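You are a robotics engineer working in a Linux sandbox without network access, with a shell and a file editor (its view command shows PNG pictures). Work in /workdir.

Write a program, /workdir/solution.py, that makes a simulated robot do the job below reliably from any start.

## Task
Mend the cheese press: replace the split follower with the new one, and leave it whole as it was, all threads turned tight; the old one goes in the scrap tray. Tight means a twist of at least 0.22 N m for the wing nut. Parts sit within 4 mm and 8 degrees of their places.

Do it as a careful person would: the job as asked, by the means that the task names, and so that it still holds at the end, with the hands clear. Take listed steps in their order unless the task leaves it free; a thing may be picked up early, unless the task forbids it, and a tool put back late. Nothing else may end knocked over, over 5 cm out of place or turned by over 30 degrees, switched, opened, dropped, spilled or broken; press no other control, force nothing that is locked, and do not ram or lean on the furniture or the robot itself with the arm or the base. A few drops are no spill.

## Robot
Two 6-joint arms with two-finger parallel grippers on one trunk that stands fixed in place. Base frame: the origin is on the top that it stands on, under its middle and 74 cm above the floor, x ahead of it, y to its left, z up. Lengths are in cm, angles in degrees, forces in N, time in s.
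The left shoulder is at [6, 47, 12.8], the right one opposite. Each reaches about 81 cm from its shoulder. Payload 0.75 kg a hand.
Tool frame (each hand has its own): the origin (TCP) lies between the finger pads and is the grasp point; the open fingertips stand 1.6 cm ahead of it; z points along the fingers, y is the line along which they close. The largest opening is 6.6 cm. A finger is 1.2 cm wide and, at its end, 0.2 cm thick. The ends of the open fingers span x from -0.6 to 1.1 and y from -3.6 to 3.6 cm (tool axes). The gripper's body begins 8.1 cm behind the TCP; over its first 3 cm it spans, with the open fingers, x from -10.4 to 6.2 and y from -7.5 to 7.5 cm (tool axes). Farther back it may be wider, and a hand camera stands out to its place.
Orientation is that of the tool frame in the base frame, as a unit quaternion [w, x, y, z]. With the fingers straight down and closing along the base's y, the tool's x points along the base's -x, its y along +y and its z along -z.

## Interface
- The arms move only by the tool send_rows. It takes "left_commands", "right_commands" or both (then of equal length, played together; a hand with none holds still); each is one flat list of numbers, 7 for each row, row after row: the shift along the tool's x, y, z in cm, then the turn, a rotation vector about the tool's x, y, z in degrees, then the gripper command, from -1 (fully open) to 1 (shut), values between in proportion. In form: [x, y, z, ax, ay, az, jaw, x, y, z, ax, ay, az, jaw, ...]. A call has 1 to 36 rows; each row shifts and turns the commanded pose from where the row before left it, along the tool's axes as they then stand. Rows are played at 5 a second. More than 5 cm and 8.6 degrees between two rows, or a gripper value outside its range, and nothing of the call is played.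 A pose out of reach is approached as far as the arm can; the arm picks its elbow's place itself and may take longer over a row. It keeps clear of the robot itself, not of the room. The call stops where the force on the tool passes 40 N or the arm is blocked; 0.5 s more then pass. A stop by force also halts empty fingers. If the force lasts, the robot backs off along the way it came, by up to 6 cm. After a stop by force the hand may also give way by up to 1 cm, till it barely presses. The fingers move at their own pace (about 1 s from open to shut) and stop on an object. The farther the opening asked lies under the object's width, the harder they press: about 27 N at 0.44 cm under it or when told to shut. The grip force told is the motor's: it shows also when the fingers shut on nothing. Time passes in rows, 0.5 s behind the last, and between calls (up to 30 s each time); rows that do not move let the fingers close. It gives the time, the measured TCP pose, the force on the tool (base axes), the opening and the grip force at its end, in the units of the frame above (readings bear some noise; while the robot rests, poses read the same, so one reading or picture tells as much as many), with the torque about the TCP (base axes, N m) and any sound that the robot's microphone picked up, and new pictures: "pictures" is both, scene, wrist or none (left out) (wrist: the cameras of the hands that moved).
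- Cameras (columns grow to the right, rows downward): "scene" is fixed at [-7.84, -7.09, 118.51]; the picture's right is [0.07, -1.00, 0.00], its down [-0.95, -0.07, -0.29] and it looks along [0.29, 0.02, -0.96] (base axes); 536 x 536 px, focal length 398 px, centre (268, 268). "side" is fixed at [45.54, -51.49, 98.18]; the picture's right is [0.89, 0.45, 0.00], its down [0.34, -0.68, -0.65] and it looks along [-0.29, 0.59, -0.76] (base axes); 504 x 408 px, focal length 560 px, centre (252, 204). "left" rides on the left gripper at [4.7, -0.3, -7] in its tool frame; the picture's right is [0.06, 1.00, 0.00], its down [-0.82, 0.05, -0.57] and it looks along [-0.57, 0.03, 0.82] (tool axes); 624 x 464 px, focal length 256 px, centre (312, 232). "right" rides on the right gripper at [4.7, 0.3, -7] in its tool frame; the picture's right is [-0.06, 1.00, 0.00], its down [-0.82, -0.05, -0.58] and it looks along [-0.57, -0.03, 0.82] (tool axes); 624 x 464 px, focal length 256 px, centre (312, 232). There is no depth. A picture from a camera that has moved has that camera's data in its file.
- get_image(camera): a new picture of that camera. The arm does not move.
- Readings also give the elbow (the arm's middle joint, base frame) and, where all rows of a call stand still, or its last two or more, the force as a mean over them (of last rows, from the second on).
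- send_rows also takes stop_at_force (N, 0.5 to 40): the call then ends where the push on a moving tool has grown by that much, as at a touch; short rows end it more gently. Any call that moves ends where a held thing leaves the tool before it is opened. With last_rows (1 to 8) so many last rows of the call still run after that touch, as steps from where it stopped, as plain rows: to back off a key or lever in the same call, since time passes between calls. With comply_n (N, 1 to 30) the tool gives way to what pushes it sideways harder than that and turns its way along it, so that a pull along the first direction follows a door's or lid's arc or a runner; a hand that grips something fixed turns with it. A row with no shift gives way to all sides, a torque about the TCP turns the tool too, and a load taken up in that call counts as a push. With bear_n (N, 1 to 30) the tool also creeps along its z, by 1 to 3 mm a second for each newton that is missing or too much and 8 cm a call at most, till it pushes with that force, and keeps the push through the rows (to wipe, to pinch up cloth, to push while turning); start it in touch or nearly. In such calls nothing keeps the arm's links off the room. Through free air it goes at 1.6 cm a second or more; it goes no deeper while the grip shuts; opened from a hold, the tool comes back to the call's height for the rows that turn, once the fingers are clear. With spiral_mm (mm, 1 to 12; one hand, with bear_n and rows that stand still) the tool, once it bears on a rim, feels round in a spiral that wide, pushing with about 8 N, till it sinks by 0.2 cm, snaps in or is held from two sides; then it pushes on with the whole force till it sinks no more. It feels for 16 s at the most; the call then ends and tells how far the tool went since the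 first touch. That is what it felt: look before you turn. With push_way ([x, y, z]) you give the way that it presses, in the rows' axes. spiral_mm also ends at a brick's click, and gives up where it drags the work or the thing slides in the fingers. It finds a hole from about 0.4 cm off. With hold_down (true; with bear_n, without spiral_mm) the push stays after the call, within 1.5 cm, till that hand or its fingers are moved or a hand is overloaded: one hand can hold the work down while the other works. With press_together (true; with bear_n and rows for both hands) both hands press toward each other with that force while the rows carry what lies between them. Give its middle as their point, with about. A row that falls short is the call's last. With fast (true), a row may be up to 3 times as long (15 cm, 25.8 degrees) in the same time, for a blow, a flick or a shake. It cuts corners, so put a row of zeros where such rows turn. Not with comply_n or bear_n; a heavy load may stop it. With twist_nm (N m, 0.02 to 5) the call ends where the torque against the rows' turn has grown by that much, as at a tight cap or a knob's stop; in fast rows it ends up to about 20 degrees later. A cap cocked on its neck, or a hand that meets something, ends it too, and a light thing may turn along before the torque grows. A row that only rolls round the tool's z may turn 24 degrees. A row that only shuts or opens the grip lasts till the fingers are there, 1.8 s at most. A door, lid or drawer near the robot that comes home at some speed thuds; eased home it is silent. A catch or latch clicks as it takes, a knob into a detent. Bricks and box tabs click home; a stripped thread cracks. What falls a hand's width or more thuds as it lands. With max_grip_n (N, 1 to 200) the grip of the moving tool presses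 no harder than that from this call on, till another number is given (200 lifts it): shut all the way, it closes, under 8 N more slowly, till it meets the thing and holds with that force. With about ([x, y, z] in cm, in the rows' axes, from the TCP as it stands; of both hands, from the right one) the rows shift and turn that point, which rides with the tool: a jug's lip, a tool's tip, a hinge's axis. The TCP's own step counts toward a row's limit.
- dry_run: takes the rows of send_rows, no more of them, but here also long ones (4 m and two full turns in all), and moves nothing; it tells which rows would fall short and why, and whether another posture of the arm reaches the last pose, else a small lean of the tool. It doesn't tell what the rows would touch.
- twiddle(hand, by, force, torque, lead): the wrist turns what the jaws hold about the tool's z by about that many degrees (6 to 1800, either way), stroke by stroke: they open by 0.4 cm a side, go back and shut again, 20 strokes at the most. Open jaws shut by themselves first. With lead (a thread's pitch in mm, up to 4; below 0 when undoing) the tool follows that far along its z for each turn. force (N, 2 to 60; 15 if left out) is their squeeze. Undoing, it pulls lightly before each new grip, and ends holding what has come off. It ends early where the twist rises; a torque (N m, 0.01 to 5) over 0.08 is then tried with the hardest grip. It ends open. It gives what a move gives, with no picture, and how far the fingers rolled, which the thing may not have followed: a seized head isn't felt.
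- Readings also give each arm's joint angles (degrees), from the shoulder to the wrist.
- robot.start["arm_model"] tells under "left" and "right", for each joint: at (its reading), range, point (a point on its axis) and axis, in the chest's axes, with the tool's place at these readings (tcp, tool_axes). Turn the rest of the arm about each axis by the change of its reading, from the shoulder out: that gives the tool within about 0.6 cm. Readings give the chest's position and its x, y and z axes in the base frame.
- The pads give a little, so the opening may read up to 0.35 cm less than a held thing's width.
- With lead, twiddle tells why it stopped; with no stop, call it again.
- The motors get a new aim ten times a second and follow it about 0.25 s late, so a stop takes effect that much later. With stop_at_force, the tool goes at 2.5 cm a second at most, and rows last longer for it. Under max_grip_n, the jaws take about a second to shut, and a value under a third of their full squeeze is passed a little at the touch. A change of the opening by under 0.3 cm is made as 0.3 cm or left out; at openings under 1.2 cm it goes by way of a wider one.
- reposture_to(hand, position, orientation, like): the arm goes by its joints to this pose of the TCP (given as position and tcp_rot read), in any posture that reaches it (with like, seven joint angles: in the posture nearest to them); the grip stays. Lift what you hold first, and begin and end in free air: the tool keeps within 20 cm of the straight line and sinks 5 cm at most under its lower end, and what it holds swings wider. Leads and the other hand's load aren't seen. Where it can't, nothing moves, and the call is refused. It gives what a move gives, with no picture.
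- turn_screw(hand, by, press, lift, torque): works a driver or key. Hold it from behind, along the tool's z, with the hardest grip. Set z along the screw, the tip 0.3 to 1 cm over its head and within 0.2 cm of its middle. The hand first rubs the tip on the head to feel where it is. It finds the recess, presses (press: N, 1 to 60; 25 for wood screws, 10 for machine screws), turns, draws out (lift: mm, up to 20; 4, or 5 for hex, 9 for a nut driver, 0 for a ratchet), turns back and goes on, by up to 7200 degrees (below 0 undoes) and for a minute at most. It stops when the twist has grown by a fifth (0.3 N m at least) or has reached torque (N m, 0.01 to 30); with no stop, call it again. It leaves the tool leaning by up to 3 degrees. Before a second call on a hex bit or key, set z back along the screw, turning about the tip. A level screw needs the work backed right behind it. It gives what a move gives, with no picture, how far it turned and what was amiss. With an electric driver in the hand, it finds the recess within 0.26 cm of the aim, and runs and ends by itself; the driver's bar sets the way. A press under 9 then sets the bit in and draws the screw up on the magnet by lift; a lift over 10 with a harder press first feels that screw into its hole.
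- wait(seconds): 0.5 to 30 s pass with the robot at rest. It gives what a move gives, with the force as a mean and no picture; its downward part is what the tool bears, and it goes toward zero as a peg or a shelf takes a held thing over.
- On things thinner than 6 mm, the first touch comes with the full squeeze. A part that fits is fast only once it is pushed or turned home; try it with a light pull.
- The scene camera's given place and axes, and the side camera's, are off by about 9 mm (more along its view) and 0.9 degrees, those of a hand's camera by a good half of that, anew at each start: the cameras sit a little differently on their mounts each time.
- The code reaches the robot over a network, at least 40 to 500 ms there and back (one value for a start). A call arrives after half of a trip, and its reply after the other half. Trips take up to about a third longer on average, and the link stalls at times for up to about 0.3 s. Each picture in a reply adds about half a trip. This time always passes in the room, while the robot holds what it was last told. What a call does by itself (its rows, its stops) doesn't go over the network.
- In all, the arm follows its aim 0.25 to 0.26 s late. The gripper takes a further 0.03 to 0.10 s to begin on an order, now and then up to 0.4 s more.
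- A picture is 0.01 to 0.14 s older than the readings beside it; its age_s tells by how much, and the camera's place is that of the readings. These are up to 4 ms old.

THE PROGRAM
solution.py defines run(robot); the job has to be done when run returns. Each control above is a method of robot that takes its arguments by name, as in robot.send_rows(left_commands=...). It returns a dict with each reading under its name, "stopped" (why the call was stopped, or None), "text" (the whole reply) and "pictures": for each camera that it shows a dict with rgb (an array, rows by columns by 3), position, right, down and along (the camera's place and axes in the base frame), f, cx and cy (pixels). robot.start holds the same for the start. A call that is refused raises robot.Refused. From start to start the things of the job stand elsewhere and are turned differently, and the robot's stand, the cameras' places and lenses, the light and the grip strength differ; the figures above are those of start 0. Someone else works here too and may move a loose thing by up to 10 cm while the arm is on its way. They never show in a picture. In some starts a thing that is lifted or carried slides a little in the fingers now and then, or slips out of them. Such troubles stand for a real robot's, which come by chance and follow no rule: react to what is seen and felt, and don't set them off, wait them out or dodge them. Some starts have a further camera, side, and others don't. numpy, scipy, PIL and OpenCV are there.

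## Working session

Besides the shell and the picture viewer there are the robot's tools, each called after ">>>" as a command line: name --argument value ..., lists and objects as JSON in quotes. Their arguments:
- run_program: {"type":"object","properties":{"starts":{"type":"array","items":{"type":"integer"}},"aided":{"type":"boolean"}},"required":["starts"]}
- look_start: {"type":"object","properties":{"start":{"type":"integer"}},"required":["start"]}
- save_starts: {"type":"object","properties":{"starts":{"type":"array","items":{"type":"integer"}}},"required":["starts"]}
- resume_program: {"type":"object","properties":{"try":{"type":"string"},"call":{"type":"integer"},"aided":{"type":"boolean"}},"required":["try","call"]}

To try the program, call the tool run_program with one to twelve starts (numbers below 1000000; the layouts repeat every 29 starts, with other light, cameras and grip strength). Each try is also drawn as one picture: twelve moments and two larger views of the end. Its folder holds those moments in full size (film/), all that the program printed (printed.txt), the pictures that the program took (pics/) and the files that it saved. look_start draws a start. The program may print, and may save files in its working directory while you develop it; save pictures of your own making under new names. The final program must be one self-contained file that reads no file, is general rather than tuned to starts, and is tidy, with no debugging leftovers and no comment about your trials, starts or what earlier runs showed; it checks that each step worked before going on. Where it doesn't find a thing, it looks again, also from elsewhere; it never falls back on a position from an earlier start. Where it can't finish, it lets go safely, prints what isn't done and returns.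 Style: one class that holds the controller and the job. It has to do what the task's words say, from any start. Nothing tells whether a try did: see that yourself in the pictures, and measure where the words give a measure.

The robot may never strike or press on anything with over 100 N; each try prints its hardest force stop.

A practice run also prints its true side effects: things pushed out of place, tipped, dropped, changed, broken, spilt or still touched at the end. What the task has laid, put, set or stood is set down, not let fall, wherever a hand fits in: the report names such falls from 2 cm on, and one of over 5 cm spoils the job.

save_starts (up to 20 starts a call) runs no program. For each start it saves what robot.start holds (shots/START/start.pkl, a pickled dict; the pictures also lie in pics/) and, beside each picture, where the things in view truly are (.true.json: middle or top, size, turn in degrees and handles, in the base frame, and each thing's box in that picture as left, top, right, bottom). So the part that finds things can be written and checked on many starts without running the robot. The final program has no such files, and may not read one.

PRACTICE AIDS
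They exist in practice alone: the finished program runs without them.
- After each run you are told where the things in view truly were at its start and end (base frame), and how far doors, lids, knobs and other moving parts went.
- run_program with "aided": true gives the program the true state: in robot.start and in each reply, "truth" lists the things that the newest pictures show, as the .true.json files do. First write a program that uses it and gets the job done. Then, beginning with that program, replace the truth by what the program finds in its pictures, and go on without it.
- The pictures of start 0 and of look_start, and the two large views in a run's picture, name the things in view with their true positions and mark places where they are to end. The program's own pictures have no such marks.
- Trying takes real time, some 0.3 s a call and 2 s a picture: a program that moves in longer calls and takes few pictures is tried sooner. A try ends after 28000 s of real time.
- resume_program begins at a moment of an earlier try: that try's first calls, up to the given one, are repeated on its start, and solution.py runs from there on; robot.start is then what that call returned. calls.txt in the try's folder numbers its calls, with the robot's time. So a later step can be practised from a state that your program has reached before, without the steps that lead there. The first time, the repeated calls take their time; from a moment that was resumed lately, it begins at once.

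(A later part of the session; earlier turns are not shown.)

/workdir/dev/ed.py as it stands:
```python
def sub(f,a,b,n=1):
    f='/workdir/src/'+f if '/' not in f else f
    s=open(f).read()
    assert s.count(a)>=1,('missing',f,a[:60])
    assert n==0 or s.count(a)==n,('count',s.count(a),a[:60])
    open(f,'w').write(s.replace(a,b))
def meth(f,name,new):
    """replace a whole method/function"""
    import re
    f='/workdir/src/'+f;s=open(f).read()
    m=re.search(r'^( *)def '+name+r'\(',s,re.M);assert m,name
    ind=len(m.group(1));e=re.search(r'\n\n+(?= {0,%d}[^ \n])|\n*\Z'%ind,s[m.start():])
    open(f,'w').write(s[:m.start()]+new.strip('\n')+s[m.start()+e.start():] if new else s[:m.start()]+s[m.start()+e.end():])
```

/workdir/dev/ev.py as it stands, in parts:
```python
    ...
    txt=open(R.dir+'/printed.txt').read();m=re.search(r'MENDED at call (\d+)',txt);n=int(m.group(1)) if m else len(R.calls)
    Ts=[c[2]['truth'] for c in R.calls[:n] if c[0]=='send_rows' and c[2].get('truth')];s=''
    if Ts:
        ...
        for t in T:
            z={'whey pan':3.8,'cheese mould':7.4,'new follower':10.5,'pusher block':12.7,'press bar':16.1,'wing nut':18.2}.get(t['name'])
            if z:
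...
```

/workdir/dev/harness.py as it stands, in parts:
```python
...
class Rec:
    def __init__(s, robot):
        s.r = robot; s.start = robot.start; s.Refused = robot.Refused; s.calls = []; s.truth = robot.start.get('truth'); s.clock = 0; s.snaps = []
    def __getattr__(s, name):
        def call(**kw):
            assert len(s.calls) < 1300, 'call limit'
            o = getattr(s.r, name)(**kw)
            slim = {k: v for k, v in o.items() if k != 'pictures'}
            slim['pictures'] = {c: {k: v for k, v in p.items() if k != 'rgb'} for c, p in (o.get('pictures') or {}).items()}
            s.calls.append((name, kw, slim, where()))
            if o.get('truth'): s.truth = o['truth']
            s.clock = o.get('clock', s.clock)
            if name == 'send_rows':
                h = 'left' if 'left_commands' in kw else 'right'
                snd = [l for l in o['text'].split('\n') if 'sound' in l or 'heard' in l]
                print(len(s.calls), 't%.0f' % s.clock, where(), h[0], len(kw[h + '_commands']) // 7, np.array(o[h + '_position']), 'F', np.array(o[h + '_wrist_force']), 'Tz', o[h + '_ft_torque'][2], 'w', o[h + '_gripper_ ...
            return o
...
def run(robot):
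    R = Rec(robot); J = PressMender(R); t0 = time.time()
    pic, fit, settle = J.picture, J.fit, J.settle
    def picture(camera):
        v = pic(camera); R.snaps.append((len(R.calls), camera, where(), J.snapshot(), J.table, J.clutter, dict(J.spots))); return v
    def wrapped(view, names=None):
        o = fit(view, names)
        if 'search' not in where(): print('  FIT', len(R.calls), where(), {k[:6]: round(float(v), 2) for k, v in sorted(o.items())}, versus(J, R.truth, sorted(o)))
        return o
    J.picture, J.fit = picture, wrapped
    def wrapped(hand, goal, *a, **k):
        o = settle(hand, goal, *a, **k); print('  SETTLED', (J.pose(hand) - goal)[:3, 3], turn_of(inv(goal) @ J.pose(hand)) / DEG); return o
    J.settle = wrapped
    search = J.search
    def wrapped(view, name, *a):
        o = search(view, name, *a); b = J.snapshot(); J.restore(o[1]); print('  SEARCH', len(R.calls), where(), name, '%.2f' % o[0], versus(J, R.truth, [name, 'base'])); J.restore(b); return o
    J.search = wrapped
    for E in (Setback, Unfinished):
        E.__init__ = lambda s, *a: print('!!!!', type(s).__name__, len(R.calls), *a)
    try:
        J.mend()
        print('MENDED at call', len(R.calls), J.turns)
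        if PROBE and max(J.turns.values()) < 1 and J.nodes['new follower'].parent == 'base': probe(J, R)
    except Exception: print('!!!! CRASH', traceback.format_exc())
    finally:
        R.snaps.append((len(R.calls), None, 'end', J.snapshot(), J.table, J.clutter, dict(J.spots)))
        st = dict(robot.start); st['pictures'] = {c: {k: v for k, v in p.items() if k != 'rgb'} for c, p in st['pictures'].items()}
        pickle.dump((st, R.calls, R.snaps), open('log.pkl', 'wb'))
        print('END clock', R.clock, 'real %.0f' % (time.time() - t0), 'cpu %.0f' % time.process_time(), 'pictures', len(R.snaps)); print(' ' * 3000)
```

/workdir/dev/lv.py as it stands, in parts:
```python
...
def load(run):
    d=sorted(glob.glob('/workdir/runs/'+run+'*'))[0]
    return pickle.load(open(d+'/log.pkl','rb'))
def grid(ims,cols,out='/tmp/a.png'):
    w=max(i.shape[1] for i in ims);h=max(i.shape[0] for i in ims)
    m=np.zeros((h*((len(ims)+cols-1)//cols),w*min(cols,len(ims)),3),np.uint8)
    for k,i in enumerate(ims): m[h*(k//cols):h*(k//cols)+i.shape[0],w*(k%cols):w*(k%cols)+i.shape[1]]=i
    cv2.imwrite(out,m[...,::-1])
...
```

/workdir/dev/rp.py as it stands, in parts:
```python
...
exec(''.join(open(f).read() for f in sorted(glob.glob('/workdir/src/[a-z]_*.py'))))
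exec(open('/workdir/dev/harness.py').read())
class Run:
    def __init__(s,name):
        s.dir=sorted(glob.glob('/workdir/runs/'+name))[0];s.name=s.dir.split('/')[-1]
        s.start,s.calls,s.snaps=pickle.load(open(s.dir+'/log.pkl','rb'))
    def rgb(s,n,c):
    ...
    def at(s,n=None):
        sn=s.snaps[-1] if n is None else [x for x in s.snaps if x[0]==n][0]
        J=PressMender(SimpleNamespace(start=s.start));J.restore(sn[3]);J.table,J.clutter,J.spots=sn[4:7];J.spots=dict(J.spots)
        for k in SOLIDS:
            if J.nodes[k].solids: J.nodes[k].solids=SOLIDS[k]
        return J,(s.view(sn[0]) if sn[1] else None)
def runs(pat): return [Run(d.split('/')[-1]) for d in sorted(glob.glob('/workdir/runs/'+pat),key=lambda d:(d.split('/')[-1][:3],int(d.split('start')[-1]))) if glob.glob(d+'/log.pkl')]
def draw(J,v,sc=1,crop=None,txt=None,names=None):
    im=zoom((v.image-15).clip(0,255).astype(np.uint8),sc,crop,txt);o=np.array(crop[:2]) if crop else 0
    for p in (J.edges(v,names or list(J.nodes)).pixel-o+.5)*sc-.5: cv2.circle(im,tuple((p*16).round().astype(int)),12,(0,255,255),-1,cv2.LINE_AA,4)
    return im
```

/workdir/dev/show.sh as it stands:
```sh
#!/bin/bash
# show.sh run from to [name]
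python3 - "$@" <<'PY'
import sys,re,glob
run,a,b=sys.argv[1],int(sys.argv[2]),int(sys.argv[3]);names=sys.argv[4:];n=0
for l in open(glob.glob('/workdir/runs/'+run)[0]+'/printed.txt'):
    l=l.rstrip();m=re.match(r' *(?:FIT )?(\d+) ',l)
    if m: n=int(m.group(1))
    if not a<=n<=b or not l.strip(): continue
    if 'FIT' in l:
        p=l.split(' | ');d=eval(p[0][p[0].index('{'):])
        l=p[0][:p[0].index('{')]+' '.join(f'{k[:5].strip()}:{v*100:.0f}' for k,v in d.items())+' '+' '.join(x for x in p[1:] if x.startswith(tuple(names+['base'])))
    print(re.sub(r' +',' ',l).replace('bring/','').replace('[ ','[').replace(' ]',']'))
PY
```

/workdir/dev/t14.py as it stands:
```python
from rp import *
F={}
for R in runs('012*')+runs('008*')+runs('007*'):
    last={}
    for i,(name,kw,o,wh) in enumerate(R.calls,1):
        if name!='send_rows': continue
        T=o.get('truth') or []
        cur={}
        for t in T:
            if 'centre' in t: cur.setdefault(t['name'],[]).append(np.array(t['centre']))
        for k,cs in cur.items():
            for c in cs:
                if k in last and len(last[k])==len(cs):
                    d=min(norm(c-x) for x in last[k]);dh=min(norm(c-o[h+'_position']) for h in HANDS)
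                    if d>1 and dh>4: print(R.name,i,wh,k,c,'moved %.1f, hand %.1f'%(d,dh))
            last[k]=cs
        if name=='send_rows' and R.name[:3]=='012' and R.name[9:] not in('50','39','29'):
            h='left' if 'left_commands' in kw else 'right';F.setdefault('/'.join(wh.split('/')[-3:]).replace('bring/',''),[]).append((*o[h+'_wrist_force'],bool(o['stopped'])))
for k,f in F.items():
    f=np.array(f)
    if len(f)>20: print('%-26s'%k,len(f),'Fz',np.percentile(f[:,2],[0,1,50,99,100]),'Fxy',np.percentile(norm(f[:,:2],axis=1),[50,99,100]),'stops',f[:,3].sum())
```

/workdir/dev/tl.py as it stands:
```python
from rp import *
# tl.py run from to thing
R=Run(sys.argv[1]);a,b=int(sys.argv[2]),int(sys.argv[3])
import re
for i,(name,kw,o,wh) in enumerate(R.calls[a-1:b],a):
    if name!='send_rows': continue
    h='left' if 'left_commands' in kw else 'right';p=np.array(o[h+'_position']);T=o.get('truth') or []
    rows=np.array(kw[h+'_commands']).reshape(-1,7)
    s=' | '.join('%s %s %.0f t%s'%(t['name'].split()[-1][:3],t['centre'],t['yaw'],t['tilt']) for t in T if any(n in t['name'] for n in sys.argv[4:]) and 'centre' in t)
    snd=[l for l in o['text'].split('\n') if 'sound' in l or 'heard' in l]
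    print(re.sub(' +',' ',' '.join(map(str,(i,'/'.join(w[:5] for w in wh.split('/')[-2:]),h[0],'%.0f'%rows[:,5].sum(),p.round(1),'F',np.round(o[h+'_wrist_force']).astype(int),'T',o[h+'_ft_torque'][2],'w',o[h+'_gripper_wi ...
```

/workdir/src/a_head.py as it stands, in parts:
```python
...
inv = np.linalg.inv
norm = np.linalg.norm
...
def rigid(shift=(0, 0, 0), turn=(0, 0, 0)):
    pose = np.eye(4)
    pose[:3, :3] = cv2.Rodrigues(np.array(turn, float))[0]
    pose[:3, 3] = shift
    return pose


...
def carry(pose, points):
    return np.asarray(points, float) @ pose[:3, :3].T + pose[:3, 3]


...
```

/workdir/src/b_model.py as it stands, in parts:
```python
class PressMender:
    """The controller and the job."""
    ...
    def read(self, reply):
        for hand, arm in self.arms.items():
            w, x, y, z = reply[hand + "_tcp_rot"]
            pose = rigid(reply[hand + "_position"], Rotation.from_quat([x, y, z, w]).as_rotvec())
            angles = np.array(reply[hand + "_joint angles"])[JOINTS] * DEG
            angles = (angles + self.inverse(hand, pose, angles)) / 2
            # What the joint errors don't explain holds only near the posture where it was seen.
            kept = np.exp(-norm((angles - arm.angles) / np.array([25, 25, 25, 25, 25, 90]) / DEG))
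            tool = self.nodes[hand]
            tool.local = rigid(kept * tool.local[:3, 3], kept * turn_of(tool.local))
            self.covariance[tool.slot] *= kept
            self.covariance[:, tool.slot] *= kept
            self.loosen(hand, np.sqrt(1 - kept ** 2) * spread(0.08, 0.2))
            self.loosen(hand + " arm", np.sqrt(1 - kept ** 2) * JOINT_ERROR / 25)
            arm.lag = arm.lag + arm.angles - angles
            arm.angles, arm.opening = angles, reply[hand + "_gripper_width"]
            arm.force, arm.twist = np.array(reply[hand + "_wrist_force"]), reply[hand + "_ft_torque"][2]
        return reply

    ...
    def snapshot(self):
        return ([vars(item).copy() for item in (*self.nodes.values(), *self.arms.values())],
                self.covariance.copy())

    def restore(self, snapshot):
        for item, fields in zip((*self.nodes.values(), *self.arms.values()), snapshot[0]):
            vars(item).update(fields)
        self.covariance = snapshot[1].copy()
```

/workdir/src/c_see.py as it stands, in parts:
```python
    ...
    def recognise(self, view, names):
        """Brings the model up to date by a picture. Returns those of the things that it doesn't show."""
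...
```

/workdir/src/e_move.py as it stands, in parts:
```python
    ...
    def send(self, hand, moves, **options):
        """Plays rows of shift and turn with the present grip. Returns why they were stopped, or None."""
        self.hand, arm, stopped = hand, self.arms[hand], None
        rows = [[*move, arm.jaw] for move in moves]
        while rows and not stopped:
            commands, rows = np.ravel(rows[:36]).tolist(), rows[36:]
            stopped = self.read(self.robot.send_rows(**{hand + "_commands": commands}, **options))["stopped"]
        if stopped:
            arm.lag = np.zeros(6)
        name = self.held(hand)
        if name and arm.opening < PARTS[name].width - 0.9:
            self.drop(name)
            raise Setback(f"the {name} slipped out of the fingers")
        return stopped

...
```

```bash
cd /workdir/dev; export OMP_NUM_THREADS=1 OPENBLAS_NUM_THREADS=1; cat > ov.py <<'E'
from rp import *
# ov.py cols run:call,call ...   overlay of the model as the run had it after that picture
ims=[]
for a in sys.argv[2:]:
    r,ns=a.split(':');R=Run(r)
    for n in map(int,ns.split(',')):
        J,v=R.at(n)
        if n in R.after: J.restore(R.after[n])
        else: J.recognise(v,[v.eye.split()[0]])
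        ims.append(cv2.resize(draw(J,v,1,None,f'{r} {n}'),(468,348),interpolation=cv2.INTER_AREA))
grid(ims,int(sys.argv[1]))
E
python3 - <<'E'
from ed import *
sub('/workdir/dev/rp.py',"s.start,s.calls,s.snaps=pickle.load(open(s.dir+'/log.pkl','rb'))","s.start,s.calls,s.snaps,s.after=(*pickle.load(open(s.dir+'/log.pkl','rb')),{})[:4]")
h='/workdir/dev/harness.py'
sub(h,"s.snaps = []","s.snaps = []; s.after = {}; s.J = None")
sub(h,"""            o = getattr(s.r, name)(**kw)
""","""            if s.calls and s.calls[-1][0] == 'get_image': s.after[len(s.calls)] = s.J.snapshot()
            o = getattr(s.r, name)(**kw)
""")
sub(h,"J = PressMender(R); t0","J = R.J = PressMender(R); t0")
sub(h,"(st, R.calls, R.snaps)","(st, R.calls, R.snaps, R.after)")
E
python3 ov.py 3 013_start46:251,270,275 013_start39:262 013_start38:255,259; ./show.sh 013_start46 256 272 split | grep -v SETTLED | cut -c1-200
```

```text
256 t525 put/reach/travel r 32 [19.68 8.48 15.46] F [4.8 15.1 5.1] Tz 0.01 w 2.06
 FIT 257 put bar:76 base:71 mould:36 pan:2 right:68 split:55 base [0.52 -0.25 -0.05] y0.0 split follower [0.54 -0.02 0.05] tilt 1.2/1
 SEARCH 257 put/search_nearby split follower 0.61 | split follower [0.57 0.02 0.12] tilt 3.4/1 | base [0.52 -0.25 -0.05] y0.0
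258 t528 put/settle/move r 3 [19.74 8.11 14.41] F [2.1 8.1 -0.4] Tz -0.03 w 2.06
259 t530 put/settle/move r 3 [19.68 8.03 14.65] F [3.9 8.8 0.6] Tz 0.03 w 2.06
260 t531 put/settle/move r 3 [19.46 8.01 14.77] F [-1.4 -4.5 -5.3] Tz -0.07 w 2.06
261 t532 put/settle/move r 3 [19.78 8.02 15.02] F [-3. -14.8 -6.9] Tz -0.02 w 2.06
 FIT 262 put bar:67 base:74 mould:68 pan:92 right:67 split:62 base [0.5 -0.12 -0.05] y-0.0 split follower [0.56 -0.03 -0.02] tilt 0.4/1
263 t535 put/settle/move r 3 [19.72 8.42 14.48] F [-2.8 -12.8 -7.2] Tz 0.0 w 2.06
264 t536 put/settle/move r 3 [19.72 8.32 14.51] F [1.3 4.4 -2.1] Tz -0.02 w 2.06
265 t537 put/move r 5 [19.71 8.28 14.12] F [-1.5 -9.3 -4.9] Tz 0.01 w 2.06 STOP stopped in row 2 (right hand): the force on the tool changed by as much as was asked; the commanded pose now l
 FIT 266 put bar:87 base:87 mould:88 pan:88 right:65 split:55 base [0.49 -0.09 -0.05] y-0.0 split follower [0.57 0.01 -0.05]
 SEARCH 266 put/search_nearby split follower 0.50 | split follower [0.7 0.08 -0.04] tilt 2.3/0 | base [0.49 -0.09 -0.05] y-0.0
267 t540 put/move r 8 [19.74 8.32 13.9] F [1.7 6.2 -0.2] Tz 0.0 w 2.06 STOP stopped in row 2 (right hand): the force on the tool changed by as much as was asked; the commanded pose now l
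 FIT 268 put bar:87 base:92 mould:84 pan:88 right:65 split:53 base [0.49 -0.09 -0.05] y-0.0 split follower [0.6 -0.05 -0.05]
 SEARCH 268 put/search_nearby split follower 0.52 | split follower [0.65 -0.3 -0.54] tilt 16.8/0 | base [0.5 -0.1 -0.05] y-0.0
269 t545 put/move r 8 [19.65 8.26 11.85] F [-1.2 -2.6 -0.4] Tz -0.02 w 2.06 STOP stopped in row 8 (right hand): the force on the tool changed by as much as was asked; the commanded pose now l
 FIT 270 put bar:74 base:68 mould:65 pan:92 right:70 split:55 base [0.51 -0.08 -0.05] y0.1 split follower [0.45 0.02 -0.11]
 SEARCH 270 put/search_nearby split follower 0.71 | split follower [0.63 -0.26 0.03] tilt 13.7/0 | base [0.51 -0.08 -0.05] y0.1
271 t548 put/move r 4 [19.7 8.38 11.81] F [5.7 21.1 6.5] Tz -0.03 w 2.06 STOP stopped in row 1 (right hand): the force on the tool changed by as much as was asked; the commanded pose now l
 FIT 272 put bar:51 base:69 mould:64 pan:68 right:72 split:57 base [0.5 -0.08 -0.05] y0.2 split follower [0.67 -0.22 0.11] tilt 12.9/0
 SEARCH 272 put/search_nearby split follower 0.58 | split follower [0.69 -0.22 0.11] tilt 12.8/0 | base [0.5 -0.08 -0.05] y0.2
!!!! Setback 272 the split follower doesn't go down into its place
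Setback: the split follower doesn't go down into its place.
```

View /tmp/a.png

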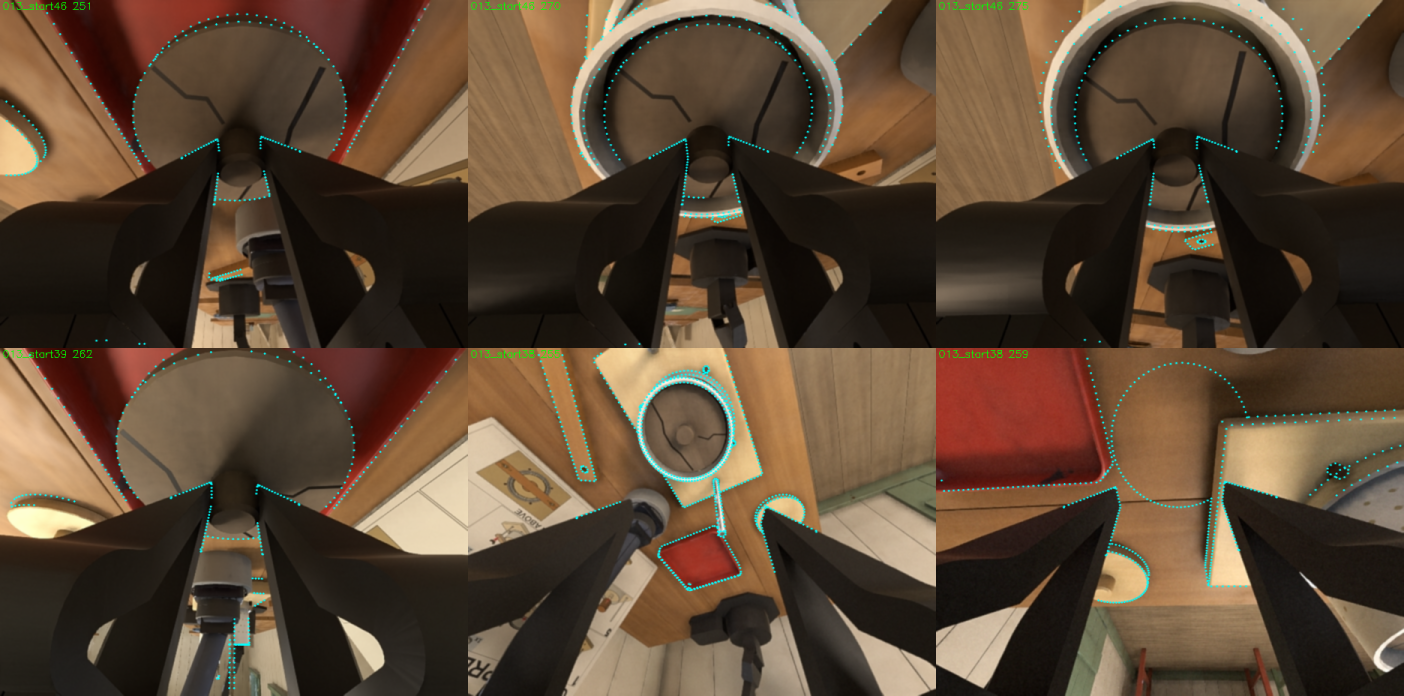

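```bash
cd /workdir/dev; export OMP_NUM_THREADS=1; cat > inh.py <<'E'
from rp import *
# changes of held things relative to the hand (truth), per call
W={'wing nut':(1.3,2),'press bar':(2.8,3.5),'pusher block':(4.2,5.1),'new follower':(1.8,2.3),'split follower':(1.8,2.3)}
for R in runs(sys.argv[1]):
    last=None
    for i,(name,kw,o,wh) in enumerate(R.calls,1):
        if name!='send_rows' or not o.get('truth'): continue
        h='left' if 'left_commands' in kw else 'right';w,x,y,z=o[h+'_tcp_rot'];P=rigid(o[h+'_position'],Rotation.from_quat([x,y,z,w]).as_rotvec())
        if kw[h+'_commands'][6]<1 or 'stroke' in wh or 'probe' in wh: last=None;continue
        ts=[t for t in o['truth'] if t['name'] in W and (last is None or t['name']==last[0])]
        if not ts: continue
        t=min(ts,key=lambda t:norm(t['centre']-P[:3,3]));c=carry(inv(P),t['centre'])
        if last is None: z0=t['centre'][2]
        if last and (norm(c-last[1])>(.8 if 'travel' in wh else .3) or abs(t['tilt']-last[2])>3): print(R.name,i,wh.replace('bring/',''),t['name'],'shift',(c-last[1]).round(1),'tilt',last[2],t['tilt'],'lifted %.1f'%(t['centre'][2]-z0),'w',o[h+'_gripper_width'],'Fz',o[h+'_wrist_force'][2],(o['stopped'] or '')[:70])
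        last=(t['name'],c,t['tilt'])
E
python3 inh.py '01[23]*' | grep -v 012_start29;  ./show.sh 013_start32 93 112 first | grep -v SETTLED | cut -c1-190
```

```text
012_start38 207 take/rise/move pusher block shift [ 0.  -0.1  3.2] tilt 0 0 lifted 0.0 w 0.0 Fz 2.2 stopped in row 9 (left hand): the held thing left the tool; the comman
012_start47 96 put/reach/travel wing nut shift [-1.  -0.1  0. ] tilt 0 1 lifted -14.1 w 1.69 Fz -1.2 
012_start50 97 put/reach/travel wing nut shift [ 0.1 -1.3 -0. ] tilt 0 1 lifted -14.3 w 1.68 Fz 0.8 
012_start50 183 put/reach/travel wing nut shift [-0.8 -0.9 -0.1] tilt 0 2 lifted -14.3 w 1.69 Fz 1.6 
012_start50 197 take/rise/move press bar shift [-0.   0.   0.4] tilt 0 0 lifted 4.2 w 3.12 Fz -3.2 
012_start50 199 put/reach/travel press bar shift [ 1.1 -1.3 -0. ] tilt 0 2 lifted -11.7 w 3.12 Fz -1.4 
012_start50 216 put/reach/travel pusher block shift [-1.   0.1  0.4] tilt 0 1 lifted -7.3 w 4.64 Fz -2.3 
012_start55 97 put/reach/travel wing nut shift [-0.6  1.2 -0. ] tilt 0 2 lifted -14.7 w 1.67 Fz -0.3 
013_start29 257 put/reach/travel split follower shift [-1.  -0.3  0. ] tilt 0 1 lifted 4.1 w 2.04 Fz 0.5 
013_start32 108 put/reach/travel wing nut shift [ 0.  -0.1  0. ] tilt 0 21 lifted -14.1 w 1.62 Fz -0.9 
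013_start32 112 put/move wing nut shift [ 0.  -0.   0.1] tilt 19 3 lifted -16.8 w 1.58 Fz -0.1 stopped in row 5 (left hand): the force on the tool changed by as much
013_start32 201 put/move wing nut shift [-0.  -0.1 -0. ] tilt 3 8 lifted -17.7 w 1.58 Fz -0.5 
013_start32 208 put/reach/travel wing nut shift [-0.  -0.1 -0. ] tilt 11 28 lifted -13.8 w 1.58 Fz -2.6 
013_start32 210 put/move wing nut shift [-0.  0. -0.] tilt 28 20 lifted -16.4 w 1.58 Fz 4.6 
013_start32 217 put/reach/travel wing nut shift [-0.2  0.1  0.1] tilt 20 14 lifted 4.2 w 1.58 Fz 4.5 
013_start32 413 put/reach/travel press bar shift [ 0.2  3.2 18.7] tilt 0 90 lifted 0.7 w 0.0 Fz 0.9 stopped in row 8 (left hand): the held thing left the tool; the comman
013_start34 343 put/reach/travel new follower shift [-0.9  0.  -0.2] tilt 0 1 lifted 12.8 w 2.08 Fz 3.7 
013_start38 248 put/reach/travel split follower shift [-2.8  2.4 11.7] tilt 0 0 lifted -0.1 w 0.0 Fz 1.8 stopped in row 5 (right hand): the held thing left the tool; the comma
013_start39 101 put/reach/travel wing nut shift [0.3 0.7 0.2] tilt 0 3 lifted -14.5 w 1.71 Fz 0.0 
013_start39 189 put/reach/travel wing nut shift [ 0.1  0.6 -0. ] tilt 0 4 lifted -14.7 w 1.67 Fz 0.7 
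013_start39 224 put/reach/travel pusher block shift [0.7 0.5 0.3] tilt 0 0 lifted -7.5 w 4.65 Fz 1.9 
013_start39 241 put/reach/travel split follower shift [-0.9 -0.3 -0.1] tilt 0 1 lifted -5.4 w 2.08 Fz -0.9 
013_start39 326 put/reach/travel new follower shift [-0.2 -1.2  0.3] tilt 1 1 lifted 13.5 w 2.08 Fz 4.3 
013_start39 350 put/reach/travel pusher block shift [-0.3 -0.8 -0.2] tilt 0 1 lifted 13.5 w 4.65 Fz 1.7 
013_start39 496 put/settle/move wing nut shift [-0.1 -0.1 -0.1] tilt 1 23 lifted 18.8 w 1.67 Fz 3.0 
013_start50 100 put/reach/travel wing nut shift [ 0.1 -1.2 -0.1] tilt 0 1 lifted -14.2 w 1.69 Fz -1.6 
013_start50 204 put/reach/travel press bar shift [ 0.8 -1.4  0.3] tilt 0 1 lifted -12.2 w 3.12 Fz 0.0 
013_start50 221 put/reach/travel pusher block shift [-1.   0.1 -0.1] tilt 0 0 lifted -6.8 w 4.65 Fz -0.9 
013_start50 241 put/reach/travel split follower shift [-0.3  1.6 -0.2] tilt 0 1 lifted -5.8 w 2.03 Fz -2.8 
013_start50 261 put/reach/travel split follower shift [-0.7 -0.7 -0. ] tilt 1 1 lifted 4.2 w 2.08 Fz -0.1 
013_start50 305 put/reach/travel pusher block shift [ 1.1 -0.1 -0. ] tilt 0 2 lifted 13.8 w 4.65 Fz -3.9 
013_start50 328 put/reach/travel press bar shift [-0.6  1.5  0.1] tilt 0 1 lifted 19.8 w 3.12 Fz 2.0 
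013_start50 355 put/reach/travel wing nut shift [-1.7  1.1  0.2] tilt 0 1 lifted 20.0 w 1.69 Fz 2.9 
013_start55 99 put/reach/travel wing nut shift [-0.7  1.2 -0.1] tilt 0 1 lifted -14.4 w 1.67 Fz 1.7 
013_start55 240 put/reach/travel split follower shift [-0.3  1.4  0. ] tilt 1 1 lifted -5.1 w 2.01 Fz 5.3 
013_start55 404 put/reach/travel wing nut shift [ 1.  -0.3 -0.1] tilt 0 2 lifted 19.4 w 1.67 Fz 2.8 
93 t175 take/settle/move l 4 [4.84 29.28 19.52] F [-0.5 -1.1 2.1] Tz 0.02 w 4.39
94 t177 take/grip l 2 [4.84 29.28 19.51] F [-0.3 -0.5 1.3] Tz -0.01 w 1.69
 FIT 95 take bar:93 base:82 first:83 left:93 mould:62 pan:59 split:46 tray:80 base [0.14 -0.25 -0.05] y-0.2 first nut [0.17 -0.22 -0.03] y0.2
96 t179 take/rise/move l 7 [4.85 29.26 21.57] F [-0.4 -0.4 -3.7] Tz -0.04 w 1.69
 FIT 97 take bar:72 base:82 block:63 first:87 left:93 mould:71 pan:45 split:71 tray:92 base [0.14 -0.23 -0.05] y-0.2 first nut [0.19 -0.15 0.08] y-0.1 tilt 2.1/0
 FIT 98 take bar:79 base:84 block:63 first:87 left:93 mould:70 pan:48 split:72 tray:92 base [0.14 -0.23 -0.05] y-0.2 first nut [0.19 -0.15 0.1] y-0.1 tilt 2.3/0
99 t187 put/reach/travel l 28 [27.78 7.7 5.04] F [0.5 -0.3 0.3] Tz -0.04 w 1.69
 FIT 100 put first:95 left:96 first nut [0.46 0.01 -0.07] y0.1 tilt 0.7/3
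101 t190 put/move l 11 [27.73 7.56 1.84] F [-2. 2.4 -1.1] Tz 0.06 w 1.66 STOP stopped in row 11 (left hand): the force on the tool changed by as much as was asked; the commanded pose now l
 FIT 102 put first:52 left:73 new f:0 first nut [0.45 -0.05 -0.12] y8.7
 SEARCH 102 put/search_nearby first nut 0.74 | first nut [0.65 -0.4 -0.44] y1.7 tilt 23.7/0 | base [0.14 -0.23 -0.05] y-0.2
103 t192 put/move l 6 [27.67 7.67 2.01] F [-6.1 11.6 -0.3] Tz -0.1 w 1.66 STOP stopped in row 2 (left hand): the force on the tool changed by as much as was asked; the commanded pose now li
 FIT 104 put first:60 left:89 new f:12 first nut [0.73 -0.4 -0.5] y2.1 tilt 22.4/0
105 t193 put/move l 6 [27.58 7.7 1.99] F [-6. 11.9 -0.1] Tz -0.06 w 1.66 STOP stopped in row 3 (left hand): the force on the tool changed by as much as was asked; the commanded pose now li
 FIT 106 put first:69 left:91 first nut [0.62 -0.32 -0.48] y2.5 tilt 20.3/1
!!!! Setback 106 the first nut doesn't go down into its place
Setback: the first nut doesn't go down into its place.
107 t196 back_off/rise/move l 7 [27.56 7.71 5.49] F [2.8 -5.1 -1.5] Tz -0.03 w 1.66
108 t199 put/reach/travel l 14 [27.58 8.48 5.64] F [0.2 -2.1 -0.9] Tz -0.05 w 1.62
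 FIT 109 put first:73 left:83 first nut [0.78 -0.49 -0.18] y5.7 tilt 0.7/21
110 t203 put/move l 12 [27.53 8.36 2.14] F [1.3 -4.1 1.] Tz -0.05 w 1.58
 FIT 111 put first:49 left:77 first nut [0.74 -0.45 -0.3] y12.8 tilt 0.2/19
 SEARCH 111 put/search_nearby first nut 0.65 | first nut [0.92 -0.75 -1.08] y6.7 tilt 16.7/19 | base [0.14 -0.25 -0.05] y-0.2
112 t206 put/move l 5 [27.62 8.36 2.82] F [-3.6 5.3 -0.1] Tz -0.04 w 1.58 STOP stopped in row 5 (left hand): the force on the tool changed by as much as was asked; the commanded pose now li
```

```bash
cd /workdir/dev; export OMP_NUM_THREADS=1; s(){ echo "== $1"; ./show.sh "$@" | grep -v 'SETTLED\|^Setback' | sed -E 's/ (pan|tray|left|right|mould):[0-9]+//g; s/STOP.*/STOP/; s/ Tz [-0-9.]+//' | cut -c1-175; }; s 013_start39 492 498 second; s 013_start34 254 265 split; s 013_start29 335 346 bar; s 013_start30 278 286 new; python3 t14.py | grep -v '^0' | head -0; sed -i "s/for R in runs('012\*')+runs('008\*')+runs('007\*')/for R in runs(sys.argv[1])/; s/R.name\[:3\]=='012' and R.name\[9:\] not in('50','39','29')/len(sys.argv)>2/" t14.py; python3 t14.py '013*'
```

```text
== 013_start39
492 t1056 put/reach/travel r 29 [-0.74 -29.61 21.66] F [-0.7 0.4 -0.6] w 1.67
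 FIT 493 put bar:71 base:82 block:89 new f:42 secon:67 base [-0.45 0.05 -0.06] y0.2 second nut [-0.41 0.09 -0.03] y-8.1 tilt 0.9/2
494 t1058 put/settle/move r 3 [-0.86 -29.57 20.77] F [0.2 -2.9 -4.6] w 1.67
 FIT 495 put bar:71 base:82 block:74 new f:32 secon:55 base [-0.46 0.04 -0.06] y0.2 second nut [-0.45 0.01 -0.08] y-8.0 tilt 0.7/1
 SEARCH 495 put/search_nearby second nut 0.84 | second nut [-0.63 0.34 -0.24] y1.4 tilt 24.2/1 | base [-0.46 0.04 -0.06] y0.2
496 t1063 put/settle/move r 6 [-0.57 -30.27 20.8] F [-3.3 1.5 3.] w 1.67
497 t1065 put/settle/move r 3 [-0.58 -30.24 20.81] F [0. 1.1 2.5] w 1.67
498 t1067 put/move r 6 [-0.58 -30.25 20.08] F [0.4 -3.3 2.] w 1.67
== 013_start34
 FIT 254 take bar:54 base:72 block:9 new f:99 secon:57 split:31 base [0.16 0.04 -0.05] y-0.1 split follower [0.42 -0.4 -0.08]
255 t492 take/move l 4 [3.57 29.24 5.37] F [-3.4 -3.3 1.9] w 4.96
 FIT 256 take bar:58 base:77 block:20 new f:99 secon:93 base [0.17 0. -0.05] y-0.1
257 t494 take/settle/move l 4 [3.56 29.22 4.44] F [-1.3 0.5 6.6] w 4.96
258 t495 take/settle/move l 3 [3.57 29.23 4.43] F [-2. 1.6 6.4] w 4.96
259 t496 take/settle/move l 3 [3.57 29.24 4.41] F [-1.3 2.1 5.] w 4.96
260 t497 take/settle/move l 3 [3.58 29.25 4.4] F [-0.5 0.7 6.2] w 4.96
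261 t498 take/settle/move l 3 [3.58 29.26 4.39] F [-1.2 1.2 5.] w 4.96
262 t499 take/settle/move l 3 [3.59 29.26 4.39] F [-0.5 1.8 3.7] w 4.96
263 t500 take/settle/move l 3 [3.59 29.27 4.38] F [-0.4 1.3 4.7] w 4.96
264 t500 take/settle/move l 3 [3.6 29.28 4.38] F [0.4 1.2 4.4] w 4.96
265 t501 take/settle/move l 3 [3.6 29.28 4.37] F [-0.7 1.3 4.5] w 4.96
!!!! Setback 265 the left hand met something
== 013_start29
335 t579 put/settle/move l 3 [10.1 21.12 20.8] F [0.2 1.4 -4.] w 3.13
 FIT 336 put bar:67 base:59 first:92 new f:36 bar [0.51 -0.11 0.03] y0.4 base [0.63 0.02 -0.05] y0.3
 SEARCH 336 put/search_nearby base 0.66 | base [0.61 0.01 -0.05] y0.2 | base [0.61 0.01 -0.05] y0.2
337 t582 put/settle/move l 3 [10.08 21.13 20.57] F [-1.4 4.4 -4.3] w 3.13
338 t583 put/settle/move l 3 [10.1 21. 20.49] F [0.5 -4.4 -0.1] w 3.13
339 t585 put/move l 6 [10.15 21.11 20.22] F [0.1 3.1 -2.4] w 3.13 STOP
 FIT 340 put bar:66 base:74 first:92 new f:48 bar [0.49 -0.02 0.06] y0.3 base [0.62 -0.02 -0.05] y0.4
341 t586 put/move l 11 [10.14 21.16 20.22] F [-1.8 3.8 -3.9] w 3.13 STOP
 FIT 342 put bar:69 base:62 first:92 new f:34 bar [0.49 -0.06 0.09] y0.3 base [0.64 0. -0.05] y0.3
343 t588 put/move l 11 [10.14 21.17 20.21] F [-0.9 5.6 -5.2] w 3.13 STOP
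 FIT 344 put bar:54 base:73 first:92 new f:39 bar [0.49 -0.02 0.08] y0.5 tilt 0.5/1 base [0.63 -0. -0.05] y0.4
 SEARCH 344 put/search_nearby bar 0.66 | bar [-0.06 -0.33 0.01] y0.3 tilt 1.3/1 | base [0.62 0.01 -0.05] y0.4
345 t591 put/move l 11 [10.13 21.23 20.23] F [-0.5 4.8 -3.5] w 3.13 STOP
 FIT 346 put bar:66 base:75 first:92 new f:61 bar [0.04 -0.3 0.03] y0.5 tilt 1.2/1 base [0.64 0.02 -0.05] y0.2
!!!! Setback 346 the bar doesn't go down into its place
== 013_start30
278 t490 put/settle/move r 3 [19.61 11.3 15.13] F [-1.6 -10.3 -6.9] w 2.06
279 t491 put/move r 6 [19.64 11.34 15.] F [1.1 3. 0.2] w 2.06 STOP
 FIT 280 put base:68 block:68 new f:92 secon:78 base [0.13 -0.03 -0.05] y0.1 new follower [0.12 0.14 0.]
281 t493 put/move r 10 [19.63 11.28 14.48] F [-0.5 -6.8 -3.5] w 2.06 STOP
 FIT 282 put base:68 block:38 new f:95 secon:78 base [0.14 -0.01 -0.05] y0.0 new follower [0.12 0.17 -0.]
283 t494 put/move r 8 [19.69 11.28 14.2] F [0.5 1.6 -2.] w 2.06 STOP
 FIT 284 put base:60 block:27 new f:94 secon:77 base [0.13 -0.01 -0.05] y0.1 new follower [0.19 0.09 0.02]
285 t496 put/move r 8 [19.61 11.23 13.66] F [0.1 1.4 -2.6] w 2.06 STOP
 FIT 286 put base:70 block:21 new f:94 secon:50 base [0.18 -0.02 -0.05] y0.2 new follower [0.2 0.12 -0.06]
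!!!! Setback 286 the new follower doesn't go down into its place
013_start31 296 bring/take/reach/travel pusher block [ 5.8 22.5  2.5] moved 8.4, hand 12.6
013_start32 413 bring/put/reach/travel press bar [30.7 36.1  1.6] moved 3.3, hand 19.9
013_start34 528 bring/take/move wing nut [ 43.3 -21.6   1.2] moved 5.6, hand 5.9
013_start38 248 bring/put/reach/travel split follower [16.5 10.7 10.5] moved 3.6, hand 14.0
013_start41 293 bring/take/move pusher block [ 13.3 -25.8   2.5] moved 7.9, hand 9.4
```

```bash
cd /workdir/dev; export OMP_NUM_THREADS=1; cat > tx.py <<'E'
from rp import *
R=Run(sys.argv[1])
for n in map(int,sys.argv[2:]):
    c=R.calls[n-1];h='left' if 'left_commands' in c[1] else 'right';print(n,c[3],np.array(c[1][h+'_commands']).reshape(-1,7)[:,:6].sum(0),c[2][h+'_joint angles'],' / '.join(l for l in c[2]['text'].split('\n') if not l.startswith(('left_','right_','chest','clock','truth')))[:420])
E
python3 tx.py 013_start34 257 258 265; python3 tx.py 013_start29 339 341 343; python3 tl.py 013_start29 337 346 'bar' 'press base' | cut -c1-130;  python3 tl.py 013_start29 357 365 'bar' 'press base' | cut -c1-130; python3 tl.py 013_start55 323 332 'bar' 'press base' | cut -c1-160; sed -i "s/norm(c-last\[1\])>(.8 if 'travel' in wh else .3)/(c-last[1])[2]>(.3 if 'travel' in wh else .17)/" inh.py; python3 inh.py '01[23]*' | grep -v '012_start29\|start32' | cut -c1-140
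```

```text
257 bring/take/settle/move [ 0.85 -0.27  1.99  0.44  0.33  0.2 ] [115.1, -35.1, 0.0, 161.6, -24.6, 39.8, 54.5] left hand out of reach, approached as far as the arm can: row 2 (row 2: the arm would meet the robot's body; short by 1.1 cm and 0.0 degrees) / left joints allow a turn about the tool's z of: [60.0, -20.0]
258 bring/take/settle/move [ 0.39 -0.3   1.01  0.64 -0.04  0.06] [115.1, -35.1, 0.0, 161.7, -24.6, 39.8, 54.5] left hand out of reach, approached as far as the arm can: row 1 (row 1: the arm would meet the robot's body; short by 1.5 cm and 1.0 degrees) / left joints allow a turn about the tool's z of: [60.0, -20.0]
265 bring/take/settle/move [ 0.29 -0.36  0.97  0.75 -0.15  0.06] [115.0, -35.1, 0.0, 161.8, -24.6, 39.8, 54.5] left hand out of reach, approached as far as the arm can: row 1 (row 1: the arm would meet the robot's body; short by 1.3 cm and 1.0 degrees) / left joints allow a turn about the tool's z of: [60.0, -20.0]
339 bring/put/move [ 0.02 -0.    0.81  0.03  0.04 -0.04] [80.2, -17.4, 0.0, 113.2, 0.8, 85.1, -69.0] left joints allow a turn about the tool's z of: [100.0, -240.0] / stopped in row 4 (left hand): the force on the tool changed by as much as was asked; the commanded pose now lies on the row's line, as far along as the tool got
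341 bring/put/move [-0.06  0.12  3.5   0.09 -0.18 -0.17] [80.2, -17.5, 0.0, 113.2, 0.8, 85.2, -69.1] left joints allow a turn about the tool's z of: [100.0, -240.0] / stopped in row 2 (left hand): the force on the tool changed by as much as was asked; the commanded pose now lies on the row's line, as far along as the tool got
343 bring/put/move [-0.07  0.16  3.52  0.06 -0.26 -0.16] [80.2, -17.2, 0.0, 113.0, 0.8, 85.7, -69.0] left joints allow a turn about the tool's z of: [100.0, -240.0] / stopped in row 3 (left hand): the force on the tool changed by as much as was asked; the commanded pose now lies on the row's line, as far along as the tool got
337 settl/move l 0 [10.1 21.1 20.6] F [-1 4 -4] T 0.02 w 3.13 | bas [10.6 21.1 9.3] 29 t0 | bar [10.7 21.3 19.7] 29 t0 
338 settl/move l 0 [10.1 21. 20.5] F [0 -4 0] T -0.03 w 3.13 | bas [10.6 21.1 9.3] 29 t0 | bar [10.8 21.1 19.7] 29 t0 
339 put/move l -0 [10.2 21.1 20.2] F [0 3 -2] T 0.02 w 3.13 | bas [10.6 21.1 9.3] 29 t0 | bar [10.8 21.2 19.4] 29 t0 stopped in ro
341 put/move l -0 [10.1 21.2 20.2] F [-2 4 -4] T 0.02 w 3.13 | bas [10.6 21.1 9.3] 29 t0 | bar [10.8 21.3 19.4] 29 t0 stopped in r
343 put/move l -0 [10.1 21.2 20.2] F [-1 6 -5] T 0.06 w 3.13 | bas [10.6 21.1 9.3] 29 t0 | bar [10.8 21.3 19.4] 29 t1 stopped in r
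345 put/move l -0 [10.1 21.2 20.2] F [0 5 -4] T 0.02 w 3.13 | bas [10.6 21.1 9.3] 29 t0 | bar [10.8 21.4 19.4] 29 t1 stopped in ro
357 settl/move l 0 [10.5 21.2 20.4] F [0 -2 -3] T 0.03 w 3.13 | bas [10.6 21.1 9.3] 29 t0 | bar [11.1 21.3 19.6] 28 t1 
358 put/move l -0 [10.5 21.2 20.2] F [1 2 -2] T 0.01 w 3.13 | bas [10.6 21.1 9.3] 29 t0 | bar [11.2 21.4 19.4] 28 t0 stopped in ro
360 put/move l -0 [10.5 21.3 20.2] F [-1 6 -4] T 0.0 w 3.13 | bas [10.6 21.1 9.3] 29 t0 | bar [11.1 21.4 19.4] 29 t0 stopped in ro
362 put/move l -0 [10.5 21.4 20.2] F [-1 6 -5] T 0.01 w 3.13 | bas [10.6 21.1 9.3] 29 t0 | bar [11.1 21.5 19.4] 29 t1 stopped in r
364 put/move l 0 [10.5 21.4 20.2] F [0 3 -4] T 0.03 w 3.13 | bas [10.6 21.1 9.3] 29 t0 | bar [11.1 21.6 19.4] 29 t1 stopped in row
323 settl/move r 0 [20. -5.5 20.3] F [1 3 -1] T 0.04 w 3.12 | bas [19.2 -5.3 9.3] -110 t0 | bar [19.3 -5.6 19.8] -111 t0 
324 settl/move r -0 [20. -5.4 20.3] F [0 2 0] T -0.01 w 3.12 | bas [19.2 -5.3 9.3] -110 t0 | bar [19.1 -5.4 19.7] -111 t0 
325 put/move r -0 [20. -5.3 19.4] F [0 -3 -6] T 0.04 w 3.12 | bas [19.2 -5.3 9.3] -110 t0 | bar [19.2 -5.4 18.9] -110 t0 
327 put/move r -0 [20. -5.4 19. ] F [2 6 0] T 0.02 w 3.12 | bas [19.2 -5.3 9.3] -110 t0 | bar [19.2 -5.4 18.5] -110 t0 stopped in row 3 (right hand): the force 
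329 put/move r 0 [20. -5.4 18.2] F [2 9 -1] T 0.03 w 3.12 | bas [19.2 -5.3 9.3] -110 t0 | bar [19.2 -5.4 17.7] -111 t0 stopped in row 3 (right hand): the force 
331 put/move r -0 [20. -5.4 17.9] F [-4 -11 -8] T 0.03 w 3.12 | bas [19.2 -5.3 9.3] -110 t0 | bar [19.2 -5.4 17.4] -111 t0 stopped in row 3 (right hand): the fo
012_start38 207 take/rise/move pusher block shift [ 0.  -0.1  3.2] tilt 0 0 lifted 0.0 w 0.0 Fz 2.2 stopped in row 9 (left hand): the held t
012_start50 197 take/rise/move press bar shift [-0.   0.   0.4] tilt 0 0 lifted 4.2 w 3.12 Fz -3.2 
012_start50 216 put/reach/travel pusher block shift [-1.   0.1  0.4] tilt 0 1 lifted -7.3 w 4.64 Fz -2.3 
013_start38 248 put/reach/travel split follower shift [-2.8  2.4 11.7] tilt 0 0 lifted -0.1 w 0.0 Fz 1.8 stopped in row 5 (right hand): the 
013_start39 189 put/reach/travel wing nut shift [ 0.1  0.6 -0. ] tilt 0 4 lifted -14.7 w 1.67 Fz 0.7 
013_start39 207 put/reach/travel press bar shift [-0.3  0.3  0.5] tilt 0 1 lifted -12.3 w 3.13 Fz 0.4 
013_start39 496 put/settle/move wing nut shift [-0.1 -0.1 -0.1] tilt 1 23 lifted 18.8 w 1.67 Fz 3.0 
013_start50 204 put/reach/travel press bar shift [ 0.8 -1.4  0.3] tilt 0 1 lifted -12.2 w 3.12 Fz 0.0 
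```

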